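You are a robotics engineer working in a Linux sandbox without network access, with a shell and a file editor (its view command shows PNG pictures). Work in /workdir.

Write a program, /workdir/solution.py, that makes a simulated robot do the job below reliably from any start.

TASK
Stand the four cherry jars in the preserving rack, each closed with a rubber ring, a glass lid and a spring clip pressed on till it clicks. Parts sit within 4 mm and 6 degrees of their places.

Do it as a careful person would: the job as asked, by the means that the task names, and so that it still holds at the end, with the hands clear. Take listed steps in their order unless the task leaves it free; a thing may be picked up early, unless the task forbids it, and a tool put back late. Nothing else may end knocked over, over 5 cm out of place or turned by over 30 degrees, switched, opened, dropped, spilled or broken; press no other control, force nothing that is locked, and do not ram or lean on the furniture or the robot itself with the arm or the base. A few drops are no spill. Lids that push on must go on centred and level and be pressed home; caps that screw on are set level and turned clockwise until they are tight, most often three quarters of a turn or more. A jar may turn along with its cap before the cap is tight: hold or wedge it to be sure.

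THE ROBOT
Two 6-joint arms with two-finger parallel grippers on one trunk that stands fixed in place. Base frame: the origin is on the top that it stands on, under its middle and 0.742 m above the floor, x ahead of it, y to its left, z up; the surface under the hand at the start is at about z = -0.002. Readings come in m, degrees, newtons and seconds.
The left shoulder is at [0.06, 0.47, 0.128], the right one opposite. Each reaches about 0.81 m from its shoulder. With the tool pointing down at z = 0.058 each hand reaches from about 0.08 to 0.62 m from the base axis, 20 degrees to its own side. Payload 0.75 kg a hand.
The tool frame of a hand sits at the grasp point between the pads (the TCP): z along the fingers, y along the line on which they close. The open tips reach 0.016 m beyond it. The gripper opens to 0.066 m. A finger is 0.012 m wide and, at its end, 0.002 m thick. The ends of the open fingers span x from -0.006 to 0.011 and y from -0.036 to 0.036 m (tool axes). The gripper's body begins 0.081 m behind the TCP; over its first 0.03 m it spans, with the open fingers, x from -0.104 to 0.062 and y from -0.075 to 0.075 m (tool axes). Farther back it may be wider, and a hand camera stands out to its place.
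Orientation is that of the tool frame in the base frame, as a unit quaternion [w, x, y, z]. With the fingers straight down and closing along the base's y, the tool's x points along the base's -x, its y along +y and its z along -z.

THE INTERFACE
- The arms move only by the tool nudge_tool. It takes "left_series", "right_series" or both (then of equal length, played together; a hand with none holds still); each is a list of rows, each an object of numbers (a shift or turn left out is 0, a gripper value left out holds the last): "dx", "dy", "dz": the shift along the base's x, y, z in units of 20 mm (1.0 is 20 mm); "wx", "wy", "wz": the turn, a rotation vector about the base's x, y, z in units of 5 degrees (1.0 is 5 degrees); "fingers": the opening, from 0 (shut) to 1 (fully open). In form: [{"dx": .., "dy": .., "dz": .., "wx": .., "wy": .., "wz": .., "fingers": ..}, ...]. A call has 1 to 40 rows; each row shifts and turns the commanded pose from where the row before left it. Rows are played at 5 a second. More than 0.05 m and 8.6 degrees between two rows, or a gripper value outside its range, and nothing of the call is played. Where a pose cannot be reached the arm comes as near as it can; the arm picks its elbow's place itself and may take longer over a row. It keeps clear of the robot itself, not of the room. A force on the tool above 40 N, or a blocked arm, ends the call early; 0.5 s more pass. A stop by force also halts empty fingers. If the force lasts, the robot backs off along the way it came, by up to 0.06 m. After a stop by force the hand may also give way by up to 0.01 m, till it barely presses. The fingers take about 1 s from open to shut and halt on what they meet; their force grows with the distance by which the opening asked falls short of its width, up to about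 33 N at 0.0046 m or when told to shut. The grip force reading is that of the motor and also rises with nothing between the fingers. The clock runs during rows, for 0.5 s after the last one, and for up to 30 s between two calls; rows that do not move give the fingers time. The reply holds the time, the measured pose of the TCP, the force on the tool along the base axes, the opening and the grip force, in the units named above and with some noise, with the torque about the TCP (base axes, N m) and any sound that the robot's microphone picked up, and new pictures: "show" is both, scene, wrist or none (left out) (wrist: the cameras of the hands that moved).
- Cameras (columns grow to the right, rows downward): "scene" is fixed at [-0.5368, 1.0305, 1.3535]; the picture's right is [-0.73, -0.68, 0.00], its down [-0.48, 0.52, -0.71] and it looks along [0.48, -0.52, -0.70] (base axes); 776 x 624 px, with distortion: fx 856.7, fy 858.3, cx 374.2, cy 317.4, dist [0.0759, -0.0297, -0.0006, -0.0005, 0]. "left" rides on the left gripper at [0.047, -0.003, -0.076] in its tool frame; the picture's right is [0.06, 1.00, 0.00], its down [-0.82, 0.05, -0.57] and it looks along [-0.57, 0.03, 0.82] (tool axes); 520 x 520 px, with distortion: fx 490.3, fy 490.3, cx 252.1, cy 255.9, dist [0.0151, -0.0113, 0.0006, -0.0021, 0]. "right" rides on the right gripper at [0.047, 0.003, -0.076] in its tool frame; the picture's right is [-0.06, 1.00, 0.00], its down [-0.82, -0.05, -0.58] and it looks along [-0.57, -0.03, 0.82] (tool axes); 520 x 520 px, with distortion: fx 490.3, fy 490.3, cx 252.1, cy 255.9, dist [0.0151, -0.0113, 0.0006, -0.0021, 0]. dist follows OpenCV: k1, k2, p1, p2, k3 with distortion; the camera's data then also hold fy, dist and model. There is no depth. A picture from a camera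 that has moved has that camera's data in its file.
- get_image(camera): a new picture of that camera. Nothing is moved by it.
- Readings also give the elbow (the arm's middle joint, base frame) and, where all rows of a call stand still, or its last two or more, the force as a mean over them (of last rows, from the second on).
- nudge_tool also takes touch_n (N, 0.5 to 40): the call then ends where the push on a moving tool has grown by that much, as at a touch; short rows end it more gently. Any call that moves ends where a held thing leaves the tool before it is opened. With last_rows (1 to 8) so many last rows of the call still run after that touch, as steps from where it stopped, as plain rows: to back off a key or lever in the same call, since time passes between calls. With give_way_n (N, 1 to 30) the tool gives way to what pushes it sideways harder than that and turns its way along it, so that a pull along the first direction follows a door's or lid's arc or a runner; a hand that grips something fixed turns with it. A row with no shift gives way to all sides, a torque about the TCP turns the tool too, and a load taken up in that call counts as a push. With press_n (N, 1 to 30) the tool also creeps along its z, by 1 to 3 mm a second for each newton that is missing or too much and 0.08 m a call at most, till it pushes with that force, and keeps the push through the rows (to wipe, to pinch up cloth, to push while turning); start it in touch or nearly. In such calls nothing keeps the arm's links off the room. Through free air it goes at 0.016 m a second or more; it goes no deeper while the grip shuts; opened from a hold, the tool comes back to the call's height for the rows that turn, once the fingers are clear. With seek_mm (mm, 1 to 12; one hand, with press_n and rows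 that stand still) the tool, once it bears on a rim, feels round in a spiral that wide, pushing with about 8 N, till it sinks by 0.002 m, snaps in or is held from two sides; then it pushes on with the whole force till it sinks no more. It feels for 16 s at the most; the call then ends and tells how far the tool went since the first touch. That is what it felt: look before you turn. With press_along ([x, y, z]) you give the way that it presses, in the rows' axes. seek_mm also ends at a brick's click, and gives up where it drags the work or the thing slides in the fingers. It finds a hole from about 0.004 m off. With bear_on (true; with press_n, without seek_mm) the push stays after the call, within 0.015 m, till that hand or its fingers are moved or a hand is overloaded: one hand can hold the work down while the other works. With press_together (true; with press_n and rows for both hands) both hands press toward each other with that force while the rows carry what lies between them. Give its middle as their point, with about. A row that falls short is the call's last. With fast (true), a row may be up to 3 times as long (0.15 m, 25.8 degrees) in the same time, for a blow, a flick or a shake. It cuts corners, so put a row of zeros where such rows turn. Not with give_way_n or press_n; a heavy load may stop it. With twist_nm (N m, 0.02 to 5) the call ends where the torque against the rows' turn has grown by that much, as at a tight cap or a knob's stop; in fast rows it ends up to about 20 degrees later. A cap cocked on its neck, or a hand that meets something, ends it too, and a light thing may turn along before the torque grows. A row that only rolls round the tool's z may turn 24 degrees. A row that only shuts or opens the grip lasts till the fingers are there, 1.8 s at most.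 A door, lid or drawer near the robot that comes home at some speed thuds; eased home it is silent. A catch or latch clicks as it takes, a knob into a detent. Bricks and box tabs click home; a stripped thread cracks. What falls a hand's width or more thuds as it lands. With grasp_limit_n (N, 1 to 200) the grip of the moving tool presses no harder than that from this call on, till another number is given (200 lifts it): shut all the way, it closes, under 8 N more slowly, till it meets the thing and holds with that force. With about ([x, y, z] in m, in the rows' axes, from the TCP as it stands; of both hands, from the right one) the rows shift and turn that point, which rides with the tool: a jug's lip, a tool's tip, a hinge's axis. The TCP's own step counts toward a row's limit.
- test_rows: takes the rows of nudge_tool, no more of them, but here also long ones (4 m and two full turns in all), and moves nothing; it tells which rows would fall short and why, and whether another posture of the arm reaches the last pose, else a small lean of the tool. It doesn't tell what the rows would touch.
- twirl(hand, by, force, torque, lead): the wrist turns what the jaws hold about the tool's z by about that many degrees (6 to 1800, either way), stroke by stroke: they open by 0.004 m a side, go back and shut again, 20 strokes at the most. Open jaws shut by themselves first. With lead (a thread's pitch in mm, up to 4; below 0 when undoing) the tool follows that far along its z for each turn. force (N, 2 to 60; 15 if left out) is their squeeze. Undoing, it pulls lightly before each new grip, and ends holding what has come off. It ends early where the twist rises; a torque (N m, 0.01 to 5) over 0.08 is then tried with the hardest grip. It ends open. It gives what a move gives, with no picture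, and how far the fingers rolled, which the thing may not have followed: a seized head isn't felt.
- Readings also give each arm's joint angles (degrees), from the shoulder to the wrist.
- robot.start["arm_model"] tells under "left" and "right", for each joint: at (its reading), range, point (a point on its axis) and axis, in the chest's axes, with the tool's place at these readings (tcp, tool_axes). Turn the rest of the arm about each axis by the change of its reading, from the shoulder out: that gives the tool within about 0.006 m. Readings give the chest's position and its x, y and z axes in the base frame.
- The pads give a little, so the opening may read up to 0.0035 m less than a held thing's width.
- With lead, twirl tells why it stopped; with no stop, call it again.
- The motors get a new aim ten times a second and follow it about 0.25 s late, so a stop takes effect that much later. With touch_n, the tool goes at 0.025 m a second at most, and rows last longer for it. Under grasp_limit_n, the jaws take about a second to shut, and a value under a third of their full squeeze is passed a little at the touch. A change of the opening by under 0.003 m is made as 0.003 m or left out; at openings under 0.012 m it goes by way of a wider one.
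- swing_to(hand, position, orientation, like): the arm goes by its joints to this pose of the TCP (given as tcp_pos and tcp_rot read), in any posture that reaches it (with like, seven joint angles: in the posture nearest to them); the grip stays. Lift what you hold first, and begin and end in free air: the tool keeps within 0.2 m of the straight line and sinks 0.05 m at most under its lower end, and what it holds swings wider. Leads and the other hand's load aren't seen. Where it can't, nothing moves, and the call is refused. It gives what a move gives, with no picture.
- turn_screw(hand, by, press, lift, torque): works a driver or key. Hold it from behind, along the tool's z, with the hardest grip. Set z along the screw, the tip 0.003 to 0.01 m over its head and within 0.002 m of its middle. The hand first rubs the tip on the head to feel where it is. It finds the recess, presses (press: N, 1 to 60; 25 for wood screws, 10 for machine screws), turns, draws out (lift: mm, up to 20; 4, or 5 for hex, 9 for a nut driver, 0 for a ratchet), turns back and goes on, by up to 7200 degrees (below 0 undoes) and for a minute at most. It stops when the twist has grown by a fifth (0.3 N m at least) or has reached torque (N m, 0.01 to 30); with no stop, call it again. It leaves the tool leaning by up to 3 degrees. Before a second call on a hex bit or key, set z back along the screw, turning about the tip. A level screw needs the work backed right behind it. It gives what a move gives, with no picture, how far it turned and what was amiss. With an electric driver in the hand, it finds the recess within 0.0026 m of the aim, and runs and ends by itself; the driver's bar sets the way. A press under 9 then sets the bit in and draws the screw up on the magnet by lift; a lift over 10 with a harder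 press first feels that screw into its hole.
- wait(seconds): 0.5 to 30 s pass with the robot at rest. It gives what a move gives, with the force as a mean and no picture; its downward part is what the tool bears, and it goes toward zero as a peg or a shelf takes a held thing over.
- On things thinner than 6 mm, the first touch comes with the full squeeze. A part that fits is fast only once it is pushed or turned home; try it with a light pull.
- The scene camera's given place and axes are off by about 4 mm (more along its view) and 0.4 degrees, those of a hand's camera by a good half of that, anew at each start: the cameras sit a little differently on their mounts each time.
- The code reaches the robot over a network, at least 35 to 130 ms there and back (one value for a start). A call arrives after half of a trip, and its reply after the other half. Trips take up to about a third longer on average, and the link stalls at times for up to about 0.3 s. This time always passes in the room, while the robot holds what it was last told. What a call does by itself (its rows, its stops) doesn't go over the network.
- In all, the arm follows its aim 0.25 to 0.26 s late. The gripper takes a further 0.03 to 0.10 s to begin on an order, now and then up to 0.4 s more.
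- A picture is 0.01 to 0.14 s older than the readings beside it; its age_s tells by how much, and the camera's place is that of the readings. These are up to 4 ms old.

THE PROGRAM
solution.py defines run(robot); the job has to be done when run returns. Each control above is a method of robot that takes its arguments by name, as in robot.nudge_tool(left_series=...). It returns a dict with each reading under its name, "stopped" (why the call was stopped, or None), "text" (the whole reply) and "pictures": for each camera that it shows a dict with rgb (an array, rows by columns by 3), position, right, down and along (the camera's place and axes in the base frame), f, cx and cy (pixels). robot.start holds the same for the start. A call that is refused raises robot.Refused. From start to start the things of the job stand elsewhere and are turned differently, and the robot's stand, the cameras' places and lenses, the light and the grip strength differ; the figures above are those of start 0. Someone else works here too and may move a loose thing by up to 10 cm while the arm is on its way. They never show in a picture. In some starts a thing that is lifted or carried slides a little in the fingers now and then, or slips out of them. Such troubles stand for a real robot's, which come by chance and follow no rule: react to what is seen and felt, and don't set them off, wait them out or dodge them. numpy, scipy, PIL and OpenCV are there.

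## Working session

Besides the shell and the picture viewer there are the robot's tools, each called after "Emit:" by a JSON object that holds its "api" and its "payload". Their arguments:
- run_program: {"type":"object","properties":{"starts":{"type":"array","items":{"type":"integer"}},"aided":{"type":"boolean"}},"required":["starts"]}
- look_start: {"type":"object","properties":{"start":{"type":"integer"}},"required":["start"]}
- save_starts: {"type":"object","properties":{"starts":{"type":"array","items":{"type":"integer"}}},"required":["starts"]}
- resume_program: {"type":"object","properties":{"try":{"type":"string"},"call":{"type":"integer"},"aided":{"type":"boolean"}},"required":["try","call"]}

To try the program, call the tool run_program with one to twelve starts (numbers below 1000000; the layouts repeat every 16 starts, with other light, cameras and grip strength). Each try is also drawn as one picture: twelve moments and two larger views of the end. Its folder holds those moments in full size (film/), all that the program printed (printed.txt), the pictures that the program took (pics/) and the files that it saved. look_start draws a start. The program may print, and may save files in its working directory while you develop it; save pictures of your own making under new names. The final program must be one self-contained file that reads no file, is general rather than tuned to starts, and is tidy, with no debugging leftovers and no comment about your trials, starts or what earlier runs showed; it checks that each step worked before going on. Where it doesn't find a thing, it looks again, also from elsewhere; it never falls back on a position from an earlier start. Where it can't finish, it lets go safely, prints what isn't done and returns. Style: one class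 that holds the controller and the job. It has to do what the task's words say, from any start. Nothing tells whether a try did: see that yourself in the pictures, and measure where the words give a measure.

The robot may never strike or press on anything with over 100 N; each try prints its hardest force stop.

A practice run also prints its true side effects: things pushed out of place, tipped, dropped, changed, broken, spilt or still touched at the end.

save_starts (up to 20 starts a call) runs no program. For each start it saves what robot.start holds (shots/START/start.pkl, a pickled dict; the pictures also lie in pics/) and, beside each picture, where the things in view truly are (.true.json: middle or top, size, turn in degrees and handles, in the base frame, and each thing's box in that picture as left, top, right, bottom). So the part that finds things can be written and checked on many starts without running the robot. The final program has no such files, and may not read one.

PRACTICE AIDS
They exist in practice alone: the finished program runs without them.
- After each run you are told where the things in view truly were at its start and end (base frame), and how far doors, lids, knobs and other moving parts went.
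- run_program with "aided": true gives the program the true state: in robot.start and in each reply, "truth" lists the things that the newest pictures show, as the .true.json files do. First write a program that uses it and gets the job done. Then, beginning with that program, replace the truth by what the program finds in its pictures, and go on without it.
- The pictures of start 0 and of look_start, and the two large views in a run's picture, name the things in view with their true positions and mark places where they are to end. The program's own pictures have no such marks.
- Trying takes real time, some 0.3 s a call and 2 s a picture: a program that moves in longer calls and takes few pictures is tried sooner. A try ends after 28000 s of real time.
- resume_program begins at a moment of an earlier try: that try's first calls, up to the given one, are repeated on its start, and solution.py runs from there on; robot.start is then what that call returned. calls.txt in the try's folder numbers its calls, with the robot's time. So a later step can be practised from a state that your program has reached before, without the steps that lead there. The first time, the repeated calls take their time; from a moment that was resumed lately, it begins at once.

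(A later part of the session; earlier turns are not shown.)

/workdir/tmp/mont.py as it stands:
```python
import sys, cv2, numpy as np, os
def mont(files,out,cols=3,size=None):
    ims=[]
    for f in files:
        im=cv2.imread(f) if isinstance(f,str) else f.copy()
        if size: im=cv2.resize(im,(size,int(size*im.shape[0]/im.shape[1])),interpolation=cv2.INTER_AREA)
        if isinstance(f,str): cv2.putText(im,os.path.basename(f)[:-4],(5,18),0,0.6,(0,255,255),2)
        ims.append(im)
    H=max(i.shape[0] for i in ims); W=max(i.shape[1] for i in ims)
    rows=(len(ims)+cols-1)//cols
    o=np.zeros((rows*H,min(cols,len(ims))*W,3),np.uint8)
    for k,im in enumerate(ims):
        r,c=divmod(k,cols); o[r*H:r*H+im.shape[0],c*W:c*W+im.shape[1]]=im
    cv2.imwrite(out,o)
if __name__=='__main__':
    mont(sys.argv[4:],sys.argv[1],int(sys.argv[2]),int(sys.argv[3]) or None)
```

```bash
cd /workdir && sed -n 960,1489p solution.py
```

```text
    def sync(self, hand):
        """Commands the present pose outright, so that the command is known exactly again."""
        arm, joints = self.arms[hand], nearest_joints(self.arms[hand], self.tool(hand))
        command = lead_pose(arm, joints, arm.sense, arm.load)
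        x, y, z, w = Rotation.from_matrix(command[:3, :3]).as_quat().tolist()
        like = np.insert(joints * [-SIDE[hand], 1, 1, -SIDE[hand], 1, -SIDE[hand]], 2, 0)
        self.state = self.robot.swing_to(hand=hand, position=command[:3, 3].tolist(),
                                         orientation=[w, x, y, z], like=like.tolist())
        arm.command, arm.synced = command, True

    def travel(self, hand, goal):
        """Goes up, across by the joints and down, no higher than it takes to stay clear."""
        arm = self.arms[hand]
        if not arm.synced:
            self.sync(hand)
        arm.trim = np.zeros(6)
        ends, posts, ways = (self.tool(hand), goal), self.posts(), []
        carried = [apply(arm.held, arm.part.kind.hull)] if arm.part else []
        for level in min(ends[0][2, 3], goal[2, 3]) + np.arange(0, 0.3, 0.015):
            first, last = (aloft(arm, end, level) if level > end[2, 3] + 0.01 else end for end in ends)
            across = joint_path(nearest_joints(arm, first), nearest_joints(arm, last))
            room = min(self.room(hand, true_tool(arm, joints), self.gap(hand), posts, carried) for joints in across)
            ways.append((room - 0.01 * level, straight_path(arm, ends[0], first) + across[::3] + 2 * across[-1:]
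                         + straight_path(arm, last, goal, 0.02)))
            if room > 0.022:
                break
        self.follow(hand, max(ways, key=itemgetter(0))[1] + [nearest_joints(arm, goal)])

    def fingers(self, hand, gap, force=200):
        self.play(hand, [{"fingers": float(np.clip(gap / OPEN, 0, 1))}, {"dx": 0.0}], grasp_limit_n=force)

    def park(self, hand):
        """Draws an arm back to its own side, from where its camera overlooks the rack."""
        arm = self.arms[hand]
        if not arm.parked:
            towards = pose(self.rack[:3, 3], (0, 0, bearing(arm, self.rack[:3, 3])))
            self.travel(hand, towards @ downward((-0.3, 0, 0.28)))
            arm.parked, arm.synced = True, False

    # ------------------------------------------------------------ calibration on the rack

    def fit_errors(self, sightings):
        """Finds the arms' errors and the rack's pose that make the sightings agree; counts those that don't."""
        def misfit(values):
            self.rack = pose(values[:3] / 1000, (0, 0, values[3]))
            for hand, errors in zip(HANDS, values[4:].reshape(2, -1)):
                self.arms[hand].errors = errors * ERROR_SPREAD
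            terms = [values[4:]]
            for view, seen in sightings:
                rack = true_camera(self.arms[view.hand], view.joints, view.reported) @ seen
                terms += [turn_between(self.rack, rack) / 0.05, (rack - self.rack)[:3, 3] / 0.0002]
            return np.concatenate(terms)

        yaw = turn_between(np.eye(4), self.rack)[2]
        start = np.r_[self.rack[:3, 3] * 1000, yaw, np.zeros(2 * len(ERROR_SPREAD))]
        misses = misfit(descend(misfit, descend(misfit, start, 1, np.inf), 4, trusted=len(start) - 4))
        return (abs(misses[len(start) - 4:]).reshape(-1, 6).max(1) > 12).sum()

    def sight_rack(self, hand, sightings):
        view = self.look(hand)
        for shift in ((0, 0, 0), (0, 0.12, 0), (0, -0.12, 0), (0.12, 0, 0), (-0.12, 0, 0)):
            found = find_rack(view, self.rack[:3, 3] + shift)
            if found and (found.sure or not sightings):
                self.rack = found.pose
            if found and found.sure:
                sightings.append((view, inverse(view.pose) @ found.pose))
                break

    def calibrate(self):
        """Learns both arms' errors, and where rack and card stand, from the rack's pattern of holes."""
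        for hand in sorted(HANDS, key=lambda hand: SIDE[hand] * self.tool(hand)[1, 3]):
            self.park(hand)
        for aside in (0, 12, -12):
            sightings = []
            for hand in HANDS:
                for distance, yaw, lean, roll in CALIBRATION_VIEWS:
                    middle, side = self.rack[:3, 3], SIDE[hand]
                    heading = bearing(self.arms[hand], middle) + side * (yaw + aside)
                    self.travel(hand, viewpoint(middle, distance, heading, lean, side * roll))
                    self.sight_rack(hand, sightings)
                self.park(hand)
            self.sight_rack(HANDS[0], sightings)
            views = [view for view, _ in sightings]
            if all(sum(view.hand == hand for view in views) >= 6 for hand in HANDS):
                if self.fit_errors(sightings) <= 2:
                    behind = [self.rack[:3, 3] + (x, y, -BOARD) for x in (0.14, 0.22) for y in (-0.08, 0, 0.08)]
                    self.card = candidates(CARD, views, behind)[0][1]
                    return
        raise RuntimeError("the rack could not be measured")

    # ------------------------------------------------------------ finding things

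    def loose(self, *kinds):
        seated = [id(part) for stack in self.stacks for part in stack.parts]
        return [part for kind in kinds for part in self.parts if part.kind is kind and id(part) not in seated]

    def lying_on(self, stack):
        """The loose parts that lie where the next part of a stack belongs."""
        top = raised(self.rack @ stack.collar, 0.045 if stack.parts else -0.003)
        return [part for part in self.loose(*KINDS) if apart(part.pose, top) < 0.05 and part.pose[2, 3] > top[2, 3]]

    def survey(self):
        """Looks over both sides of the table, each time from other places, and lists the loose parts."""
        aside, lean = ((0, -10), (10, 0), (-10, -5))[self.surveys % 3]
        self.surveys, views = self.surveys + 1, []
        for hand in sorted(HANDS, key=lambda hand: self.arms[hand].parked):
            self.free_hand(hand)
            for radius, turn in SURVEY_VIEWS:
                waist = pose((*self.arms[hand].shoulder[:2], 0), (0, 0, SIDE[hand] * (turn + aside)))
                self.travel(hand, waist @ downward((radius, 0, 0.25), 0, lean))
                views.append(self.look(hand))
            views += self.close_views(hand, apply(self.rack, 0.055 * UP), 0.25) if self.parts else []
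            self.park(hand)
            views.append(self.look(hand))
        self.track_rack(in_sight(views, raised(self.rack, 0.07)))
        places = box_points((20, 580), (-600, 600), (0, 0), step=80) + (self.table() + BOARD / 2) * UP
        if self.parts:
            places = np.vstack([places, self.rack[:3, 3] + RACK_PLACES])
        self.parts = [part for stack in self.stacks for part in stack.parts]
        for kind in KINDS:
            missing = len(self.stacks) - sum(part.kind is kind for part in self.parts)
            sought = altered(kind, rests=kind.rests + kind.tilts) if self.surveys > 2 else kind
            found = find_parts(sought, views, places, len(self.stacks), self.vacancy(kind)) if missing else []
            found = [(score / (1 + sum(apart(frame, mirage) < 0.02 for mirage in self.mirages)), frame)
                     for score, frame in found if score > kind.least / 2]
            for _, frame in sorted(found, key=itemgetter(0), reverse=True)[:missing]:
                self.parts.append(Record(kind=kind, pose=frame, rank=apart(frame, self.rack), hemmed=False))
        self.astray = False

    def vacancy(self, kind, spared=None):
        """A test of whether a part of this kind could be at a pose: not on the card, the robot or a known part."""
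        rivals = [part for part in self.parts if part.kind is kind] + self.loose(*KINDS)
        posts = np.array([(0, 0, 0.05, 1)] + [(*part.pose[:2, 3], 0.015, 1) for part in rivals if part is not spared])
        return lambda frame: clearance(frame[None, :3, 3], posts, self.card) > 0.005

    def free_hand(self, hand):
        """Makes way for an empty hand, and opens it so that its camera sees."""
        self.park(OTHER[hand])
        if self.gap(hand) < OPEN - 0.003:
            self.fingers(hand, OPEN)

    def close_views(self, hand, target, distance):
        """Two pictures of a place, from its left and from its right."""
        self.free_hand(hand)
        arm, posts, jars, options = self.arms[hand], self.posts(), self.racked_jars(), []
        for farther, yaw, lean in product((0, 0.04, 0.09), range(-75, 76, 25), (-15, 0, 15)):
            pair = [viewpoint(target, distance + farther, bearing(arm, target) + yaw, lean, roll) for roll in (21, -21)]
            cost = 25 * farther + (yaw / 50) ** 2 + (lean / 15) ** 2 + 0.5 * CHANCE.random()
            cost += 9 * sum(is_screened(target, apply(tool, CAMERA_AT), jars) for tool in pair)
            options.append((min(self.strain(hand, pair, OPEN, posts), 100 - 100 * farther) + cost, pair))
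        views = []
        for tool in sorted(min(options, key=itemgetter(0))[1], key=lambda tool: apart(tool, self.tool(hand))):
            self.travel(hand, tool)
            views.append(self.look(hand))
        arm.synced = False
        return views

    def locate(self, hand, part):
        """Measures a loose part from close by."""
        kind, views = part.kind, self.close_views(hand, part.pose[:3, 3], 0.2)
        places = [np.r_[part.pose[:2, 3], self.table() + BOARD / 2], part.pose[:3, 3] - kind.rests[0][0] / 1000 * UP]
        is_vacant, starts, found = self.vacancy(kind, part), [part.pose], []
        for rest in kind.rests + kind.tilts:
            starts += [frame for _, frame in find_parts(altered(kind, rests=[rest]), views, places, 1, is_vacant)[:1]]
        for frame in starts:
            for _ in range(2):
                frame, share = refine(kind.outline, views, frame, (6, 6, 6, 14, 14, 14), 30)
            is_likely = is_vacant(frame) and share * likeness(kind, views, frame)[0] > kind.least
            found.append((is_likely * share, frame))
        share, frame = max(found, key=itemgetter(0))
        if share < 0.22:
            self.mirages.append(part.pose)
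            self.astray = True
            raise RuntimeError(f"a {kind.name} is not where it was seen")
        part.pose, stand = frame, pose((*frame[:2, 3], self.table() + STAND.height))
        if kind is RING and abs(frame - stand)[2, 3] < 0.0015 and angle(frame[:3, 2], UP) < 3:
            self.stands = [other for other in self.stands if apart(other.pose, stand) > 0.06]
            self.stands.append(Record(kind=STAND, pose=stand))

    def track_rack(self, views):
        """Follows the rack with all that sits in it, and tells how far it has moved."""
        pieces = [(stack.parts[-1].kind.outline, inverse(self.rack) @ stack.parts[-1].pose) if stack.parts
                  else (COLLAR, stack.collar) for stack in self.stacks]
        outline = joined_shape(pieces + [(PLATE, pose())])
        whole = Record(outline=joined_shape([(outline, pose(turn=self.rack[:3, :3]))]), tint=FREE,
                       tinted=np.zeros((1, 3)), longest=9, rests=[(0, 0, 80)], step=8)
        places = self.rack[:3, 3] + box_points((-80, 80), (-80, 80), (0, 0), step=80)
        starts = [frame @ pose(turn=self.rack[:3, :3]) for _, frame in candidates(whole, views, places)[:3]]
        fits = [fit_outline(outline, views, start, (9, 9, 0.01, 0.01, 0.01, 9)) for start in [self.rack] + starts]
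        frame, share = max(fits, key=itemgetter(1))
        if share < 1.2 * fits[0][1]:
            frame, share = fits[0]
        shift = apart(frame, self.rack) + np.radians(length(turn_between(self.rack, frame))) * 0.06
        if share < 0.2:
            return 0.0
        for stack in self.stacks:
            for part in stack.parts:
                part.pose = frame @ inverse(self.rack) @ part.pose
        self.rack = frame
        return shift

    def seat(self, stack):
        """Where the next part of a stack belongs; clips lie across the rack as the card shows."""
        below = stack.parts[-1].pose if stack.parts else self.rack @ stack.collar
        height = self.rack[2, 3] + KINDS[len(stack.parts)].seat / 1000
        return pose((*below[:2, 3], height), self.rack[:3, :3]) @ turned(z=90)

    def inspect(self, hand):
        """Measures the top part of each stack; one that does not sit right counts as loose again."""
        doubtful = [stack for stack in self.stacks if stack.parts and not self.lying_on(stack)]
        for distance in (0.25, 0.22):
            views = self.close_views(hand, apply(self.rack, 0.055 * UP), distance)
            self.track_rack(views)
            doubtful = [stack for stack in doubtful if not self.sits_right(stack, views)]
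            if not doubtful:
                break
        self.inspector = None if doubtful else hand
        for stack in doubtful:
            stack.parts, stack.clicked = stack.parts[:-1], False
        if doubtful:
            raise RuntimeError("a part does not sit in its place")

    def sits_right(self, stack, views):
        """Whether the top part is in its seat, and shows more plainly than the part that it covers."""
        *under, part = stack.parts
        kind, seat = part.kind, self.seat(altered(stack, parts=under))
        score, part.pose = measure(kind, views, seat, (4, 4, 3, 4, 4, 8), 12)
        bare = measure(under[-1].kind, views, under[-1].pose, (2, 2, 0.5, 1, 1, 1))[0] if under else 0
        return score > max(kind.least / 3, 0.7 * bare) and (stack.clicked or is_seated(part, seat))

    # ------------------------------------------------------------ planning a move

    def best_turn(self, hand, kind, grip, frame, posts):
        """Of the poses that are the same for a part, the one easiest for a grip, and its cost."""
        options, best = [], (np.inf, frame)
        for turn in kind.turns:
            tool = frame @ turn @ grip.pose
            if tool[2, 2] < -0.3 and abs(tool[2, 1]) < 0.6:
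                options.append((grip.cost + (tool[2, 1] / 0.12) ** 2 + 5 * (1 + tool[2, 2]), frame @ turn, tool))
        for cost, way, tool in sorted(options, key=itemgetter(0)):
            if cost < best[0]:
                cost += self.strain(hand, [tool, tool @ BACK, raised(tool, 0.03)], grip.opening, posts)
            if cost < best[0]:
                cost += sum(np.clip(self.dip(tool, grip.opening + wider) / 0.0015, 0, 3) ** 2 for wider in (0, 0.024))
                best = min(best, (cost, way), key=itemgetter(0))
        return best

    def plan(self, part, seat, chance):
        """The hand, grip and pick pose of the next move, and the pose on a spot that it leads to,
        or None if it leads straight to the seat."""
        kind, ways, posts = part.kind, list(product(HANDS, part.kind.grips)), self.posts(part.pose, seat)
        around = np.vstack([posts, *self.supports(part)])

        def costs(frames, obstacles=posts):
            table = np.array([[self.best_turn(hand, kind, grip, frame, obstacles)[0] for hand, grip in ways]
                              for frame in frames]).reshape(-1, len(ways))
            return table + chance * CHANCE.random(table.shape)

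        goals = [None]
        picks, places = costs([part.pose], around), costs([seat]) + [0 if grip.seats else np.inf for _, grip in ways]
        if (picks + places).min() > DETOUR + chance:
            goals += [pose(spot) @ stance for spot in self.spots(part.pose) for stance in stances(kind.lays, 30)]
            places = np.vstack([places, costs(goals[1:])])
        ahead = np.r_[0, np.full(len(goals) - 1, np.inf)][:, None]
        for _ in range(3):
            ahead[1:, 0] = DETOUR + (places[1:] + (places + ahead).min(0)).min(1)
        totals = picks + places + ahead
        if not np.isfinite(totals.min()):
            part.hemmed = True
            raise RuntimeError(f"a {kind.name} cannot be reached")
        goal, way = np.unravel_index(totals.argmin(), totals.shape)
        hand, grip = ways[way]
        return hand, grip, self.best_turn(hand, kind, grip, part.pose, around)[1], goals[goal]

    # ------------------------------------------------------------ handling

    def creep(self, hand, goal, tolerance=0.001):
        """Goes slowly to a pose nearby, and tells how far above it the tool came to rest."""
        self.line(hand, goal, 0.005)
        self.settle(hand, goal, tolerance)
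        return (self.tool(hand) - goal)[2, 3]

    def holds(self, hand):
        return abs(self.gap(hand) - self.arms[hand].grip.width) < 0.004

    def take(self, hand, part, grip):
        arm, kind = self.arms[hand], part.kind
        self.free_hand(hand)
        self.travel(hand, part.pose @ grip.pose @ BACK)
        frame, share = fit_outline(kind.outline, [self.look(hand)], part.pose, (2, 2, 0.2, 0.2, 0.2, 1),
                                   reaches=(4, 3, 2, 2, 2))
        if share < 0.08 or apart(frame, part.pose) > 0.004:
            self.astray = True
            raise RuntimeError(f"the {kind.name} has been moved")
        part.pose, goal = frame, frame @ grip.pose
        if grip.opening < OPEN:
            self.fingers(hand, grip.opening)
        self.creep(hand, goal @ pose((0, 0, -0.016)), 0.0015)
        if self.creep(hand, goal, 0.0008) > (0.003 if self.pushes(hand) else 0.004):
            raise RuntimeError(f"the fingers do not get round the {kind.name}")
        self.fingers(hand, grip.shut, grip.force)
        arm.grip, origin = grip, self.tool(hand)
        if not self.holds(hand):
            raise RuntimeError(f"the {kind.name} is not between the fingers")
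        meant = inverse(grip.pose)
        arm.held = moved(meant, difference(meant, inverse(origin) @ part.pose) * (1, 0, 1, 0, 1, 0))
        arm.part, arm.load = part, 1.3 * (kind is JAR)
        for height in (0.004, 0.008, 0.012, 0.028):
            if grip.shut and self.state[hand + "_finger_force"] > 2:
                raise RuntimeError(f"the {kind.name} is squeezed")
            self.line(hand, raised(origin, height), 0.005)

    def check_hold(self, hand, views):
        """Measures how the part lies in the fingers, in which it may have slid or swung."""
        arm, kind = self.arms[hand], self.arms[hand].part.kind
        views = [altered(view, pose=inverse(self.tool(hand)) @ view.pose) for view in views]
        steady, steady_share = fit_outline(kind.outline, views, arm.held, (1, 0.5, 0.5, 0.3, 0.3, 0.3))
        slips = [turned(y=swing) for swing in (0, 0, 15, -15, 30, -30)]
        slips += [pose(0.012 * way) for way in (UP, -self.tool(hand)[2, :3])]
        fits = [refine(kind.outline, views, slip @ arm.held, SLIP_SPREAD, 5) for slip in slips]
        slid, share = refine(kind.outline, views, max(fits, key=itemgetter(1))[0], SLIP_SPREAD)
        if not self.holds(hand) or kind is RING and max(share, steady_share) < 0.15:
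            arm.part, self.astray = None, True
            raise RuntimeError(f"the {kind.name} has slipped out")
        if arm.grip.seats and max(share, steady_share) > 0.16:
            arm.held = slid if share > 1.25 * steady_share else steady

    def let_go(self, hand, frame):
        arm = self.arms[hand]
        arm.part.pose = frame
        self.fingers(hand, arm.grip.opening)
        arm.part, arm.load = None, 0.0
        self.line(hand, self.tool(hand) @ BACK)

    def bring(self, hand, target, hover):
        """Carries the held part to over a target, and gives the target as it suits the grip."""
        arm = self.arms[hand]
        for _ in range(3):
            cost, target = self.best_turn(hand, arm.part.kind, arm.grip, target, self.posts(target))
            if not np.isfinite(cost):
                raise RuntimeError(f"the place for the {arm.part.kind.name} cannot be reached")
            self.travel(hand, raised(target, hover + 0.008) @ inverse(arm.held))
            views = [self.look(hand), self.look(OTHER[hand])]
            self.check_hold(hand, views[:1] + in_sight(views[1:], target))
            if length(difference(inverse(arm.grip.pose), arm.held)) < 8:
                break
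            arm.grip = altered(arm.grip, pose=inverse(arm.held))
        return target, views[1:]

    def set_down(self, hand, target):
        arm = self.arms[hand]
        target, _ = self.bring(hand, target, 0.012 + arm.part.kind.drop / 1000)
        goal = target @ inverse(arm.held)
        self.creep(hand, raised(goal, max(self.dip(goal, arm.grip.opening) + 0.001, 0)))
        self.let_go(hand, target)

    def put_on(self, hand, stack):
        """Lowers the held part into its seat, and tries again a little aside where it catches."""
        arm, kind = self.arms[hand], self.arms[hand].part.kind
        for attempt in range(4):
            target, overview = self.bring(hand, self.seat(stack), kind.hover / 1000)
            if self.rack_has_moved(overview):
                continue
            tips = apply(inverse(arm.held), finger_points(arm.grip.width))[:, 2].min()
            aside = CHANCE.normal(0, 0.0006 * attempt, 2)
            goal = pose((*aside, max(kind.ledge / 1000 - tips, kind.drop / 1000))) @ target @ inverse(arm.held)
            self.creep(hand, raised(goal, kind.hover / 1000 - 0.003))
            if self.creep(hand, goal, 0.0012) < 0.003:
                if kind is CLIP:  # Fingers that open wide at once would take it aside before it has dropped.
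                    self.fingers(hand, arm.grip.width + 0.004, arm.grip.force)
                stack.parts.append(arm.part)
                return self.let_go(hand, target)
            self.line(hand, raised(goal, kind.hover / 1000 + 0.008))
        raise RuntimeError(f"the {kind.name} does not go into its place")

    def rack_has_moved(self, views):
        """Follows the rack only if these distant views show that it has clearly been moved."""
        known, poses = self.rack, [part.pose for part in self.parts]
        if self.track_rack(views) > 0.005:
            return True
        self.rack = known
        for part, frame in zip(self.parts, poses):
            part.pose = frame
        return False

    def press(self, stack):
        """Pushes on the clip's middle with shut fingertips, harder and harder until it clicks."""
        top = apply(stack.parts[-1].pose, 0.0114 * UP)
        posts, options = self.posts(pose(top)), []
        for hand, yaw, lean in product(HANDS, range(0, 360, 15), (0, 10, 20, 30)):
            tool = downward(top, yaw, lean) @ pose(-PAD - (0.004 * (lean > 0), 0, 0))
            cost = self.strain(hand, [tool, raised(tool, 0.03)], 0, posts) + (lean / 12) ** 2
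            options.append((cost + 2 * self.arms[hand].parked, hand, tool))
        _, hand, goal = min(options, key=itemgetter(0))
        self.park(OTHER[hand])
        self.fingers(hand, 0)
        self.travel(hand, raised(goal, 0.025))
        self.creep(hand, raised(goal, 0.008))
        self.line(hand, goal, 0.003)
        for push in range(8, 41, 4):
            self.arms[hand].load = -push
            self.line(hand, goal)
            stack.clicked = self.heard
            if self.heard and push >= 16 or self.state[hand + "_contact_force"][2] > 33:
                break
        self.arms[hand].load = 0.0
        self.line(hand, goal)
        stack.clicked = self.heard
        self.line(hand, raised(goal, 0.06))
        self.inspect(hand)
        if not stack.clicked:
            stack.parts.pop()
            raise RuntimeError("a clip does not click")

    def recover(self):
        """Puts back what is still held, and draws the hands clear."""
        for hand, arm in self.arms.items():
            if arm.parked:
                continue
            arm.load, arm.trim = max(arm.load, 0), np.zeros(6)
            if arm.part and self.holds(hand):
                origin = arm.part.pose @ inverse(arm.held)
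                if apart(self.tool(hand), origin) > 0.005:
                    self.line(hand, raised(self.tool(hand), 0.02))
                    self.travel(hand, raised(origin, 0.03))
                self.creep(hand, origin, 0.002)
                self.let_go(hand, arm.part.pose)
            else:
                self.astray |= arm.part is not None
                arm.part, arm.load = None, 0.0
                self.line(hand, raised(self.tool(hand), 0.001))
                self.fingers(hand, self.gap(hand) + 0.011)
                if self.tool(hand)[2, 3] < self.table() + 0.11:
                    self.line(hand, self.tool(hand) @ BACK)

    # ------------------------------------------------------------ the job

    def nearer_hand(self, frame):
        return min(HANDS, key=lambda hand: apart(frame, pose(self.arms[hand].shoulder)))

    def in_the_way(self, part, stack):
        """A loose part that has to be set aside before this one can go onto the stack, or None."""
        others = [other for other in self.loose(*KINDS) if part.hemmed and apart(other.pose, part.pose) < 0.09]
        others = [other for other in self.lying_on(stack) + others if other is not part]
        return min(others, key=lambda other: apart(other.pose, part.pose), default=None)

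    def set_aside(self, part, away_from):
        self.locate(self.nearer_hand(part.pose), part)
        spots = [spot for spot in self.spots(part.pose) if apart(pose(spot), away_from) > 0.1]
        if not spots:
            raise RuntimeError(f"there is no room to set a {part.kind.name} aside")
        aside = pose(spots[0]) @ stances(part.kind.rests, 30)[0]
        hand, grip, part.pose, between = self.plan(part, aside, 1)
        self.take(hand, part, grip)
        self.set_down(hand, aside if between is None else between)

    def advance(self, stack):
        """Makes one move toward the next part of a stack."""
        if len(stack.parts) == len(KINDS):
            return self.press(stack)
        kind = KINDS[len(stack.parts)]
        if self.astray or not self.loose(kind):
            self.survey()
        if not self.loose(kind):
            raise RuntimeError(f"no {kind.name} is to be seen")
        choice = [part for part in self.lying_on(stack) if part.kind is kind] or self.loose(kind)
        part = min(choice, key=lambda part: part.rank)
        obstacle, part.hemmed = self.in_the_way(part, stack), False
        if obstacle:
            return self.set_aside(obstacle, part.pose)
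        part.rank = max(part.rank, -0.5) + 1
        hand = self.nearer_hand(part.pose)
        if self.inspector != hand:
            self.inspect(hand)
        self.locate(hand, part)
        if kind is not CLIP and is_seated(part, self.seat(stack)):
            return stack.parts.append(part)
        hand, grip, part.pose, spot = self.plan(part, self.seat(stack), stack.fumbles)
        stack.fumbles += 1
        self.take(hand, part, grip)
        if spot is None:
            self.heard, self.inspector = False, None
            self.put_on(hand, stack)
            self.inspect(hand)
            stack.failures *= kind is CLIP
        else:
            self.set_down(hand, spot)
            part.rank = -1
        stack.fumbles = 0

    def next_stack(self):
        """Of the stacks that lag behind, the one farthest from where its next part lies."""
        def order(stack):
            level = len(stack.parts) % len(KINDS)
            sources = [part.pose for part in self.loose(KINDS[level])]
            shoulders = [pose(self.arms[self.nearer_hand(source)].shoulder) for source in sources]
            return len(stack.parts) < len(KINDS), level, -sum(apart(self.rack @ stack.collar, at) for at in shoulders)

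        unfinished = [stack for stack in self.stacks if not stack.clicked and stack.failures < 8]
        return min(unfinished, key=order, default=None)

    def attempt(self, step, *arguments):
        """Runs a step, and tells whether it went well."""
        try:
            step(*arguments)
        except (RuntimeError, ValueError, cv2.error, self.robot.Refused) as trouble:
            print(f"{self.state['time']:.0f} s: {trouble}")
            return False
        return True

    def work(self):
        if any(self.attempt(self.calibrate) for _ in range(2)):
            self.attempt(self.survey)
            for _ in range(90):
                stack = self.next_stack()
                if stack is None:
                    break
                if not self.attempt(self.advance, stack):
                    stack.failures += 1
                    any(self.attempt(self.recover) for _ in range(3))
        for hand in HANDS:
            self.attempt(self.park, hand)
        for number, stack in enumerate(self.stacks, 1):
            lacking = [kind.name for kind in KINDS[len(stack.parts):]] + ["the click"]
            print(f"Jar {number}: " + ("closed" if stack.clicked else "NOT DONE, it lacks " + ", ".join(lacking)))


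def run(robot):
    Preserver(robot).work()
```

```bash
cd /workdir && P=runs/035_start602214/pics; python3 tmp/mont.py tmp/m.png 4 460 $P/727_right.png $P/732_right.png $P/805_right.png $P/807_right.png $P/810_right.png $P/819_right.png $P/821_right.png $P/824_right.png $P/832_right.png $P/834_right.png $P/837_right.png runs/035_start602214/film/09_1537s.png
```

```text
(no output)
```

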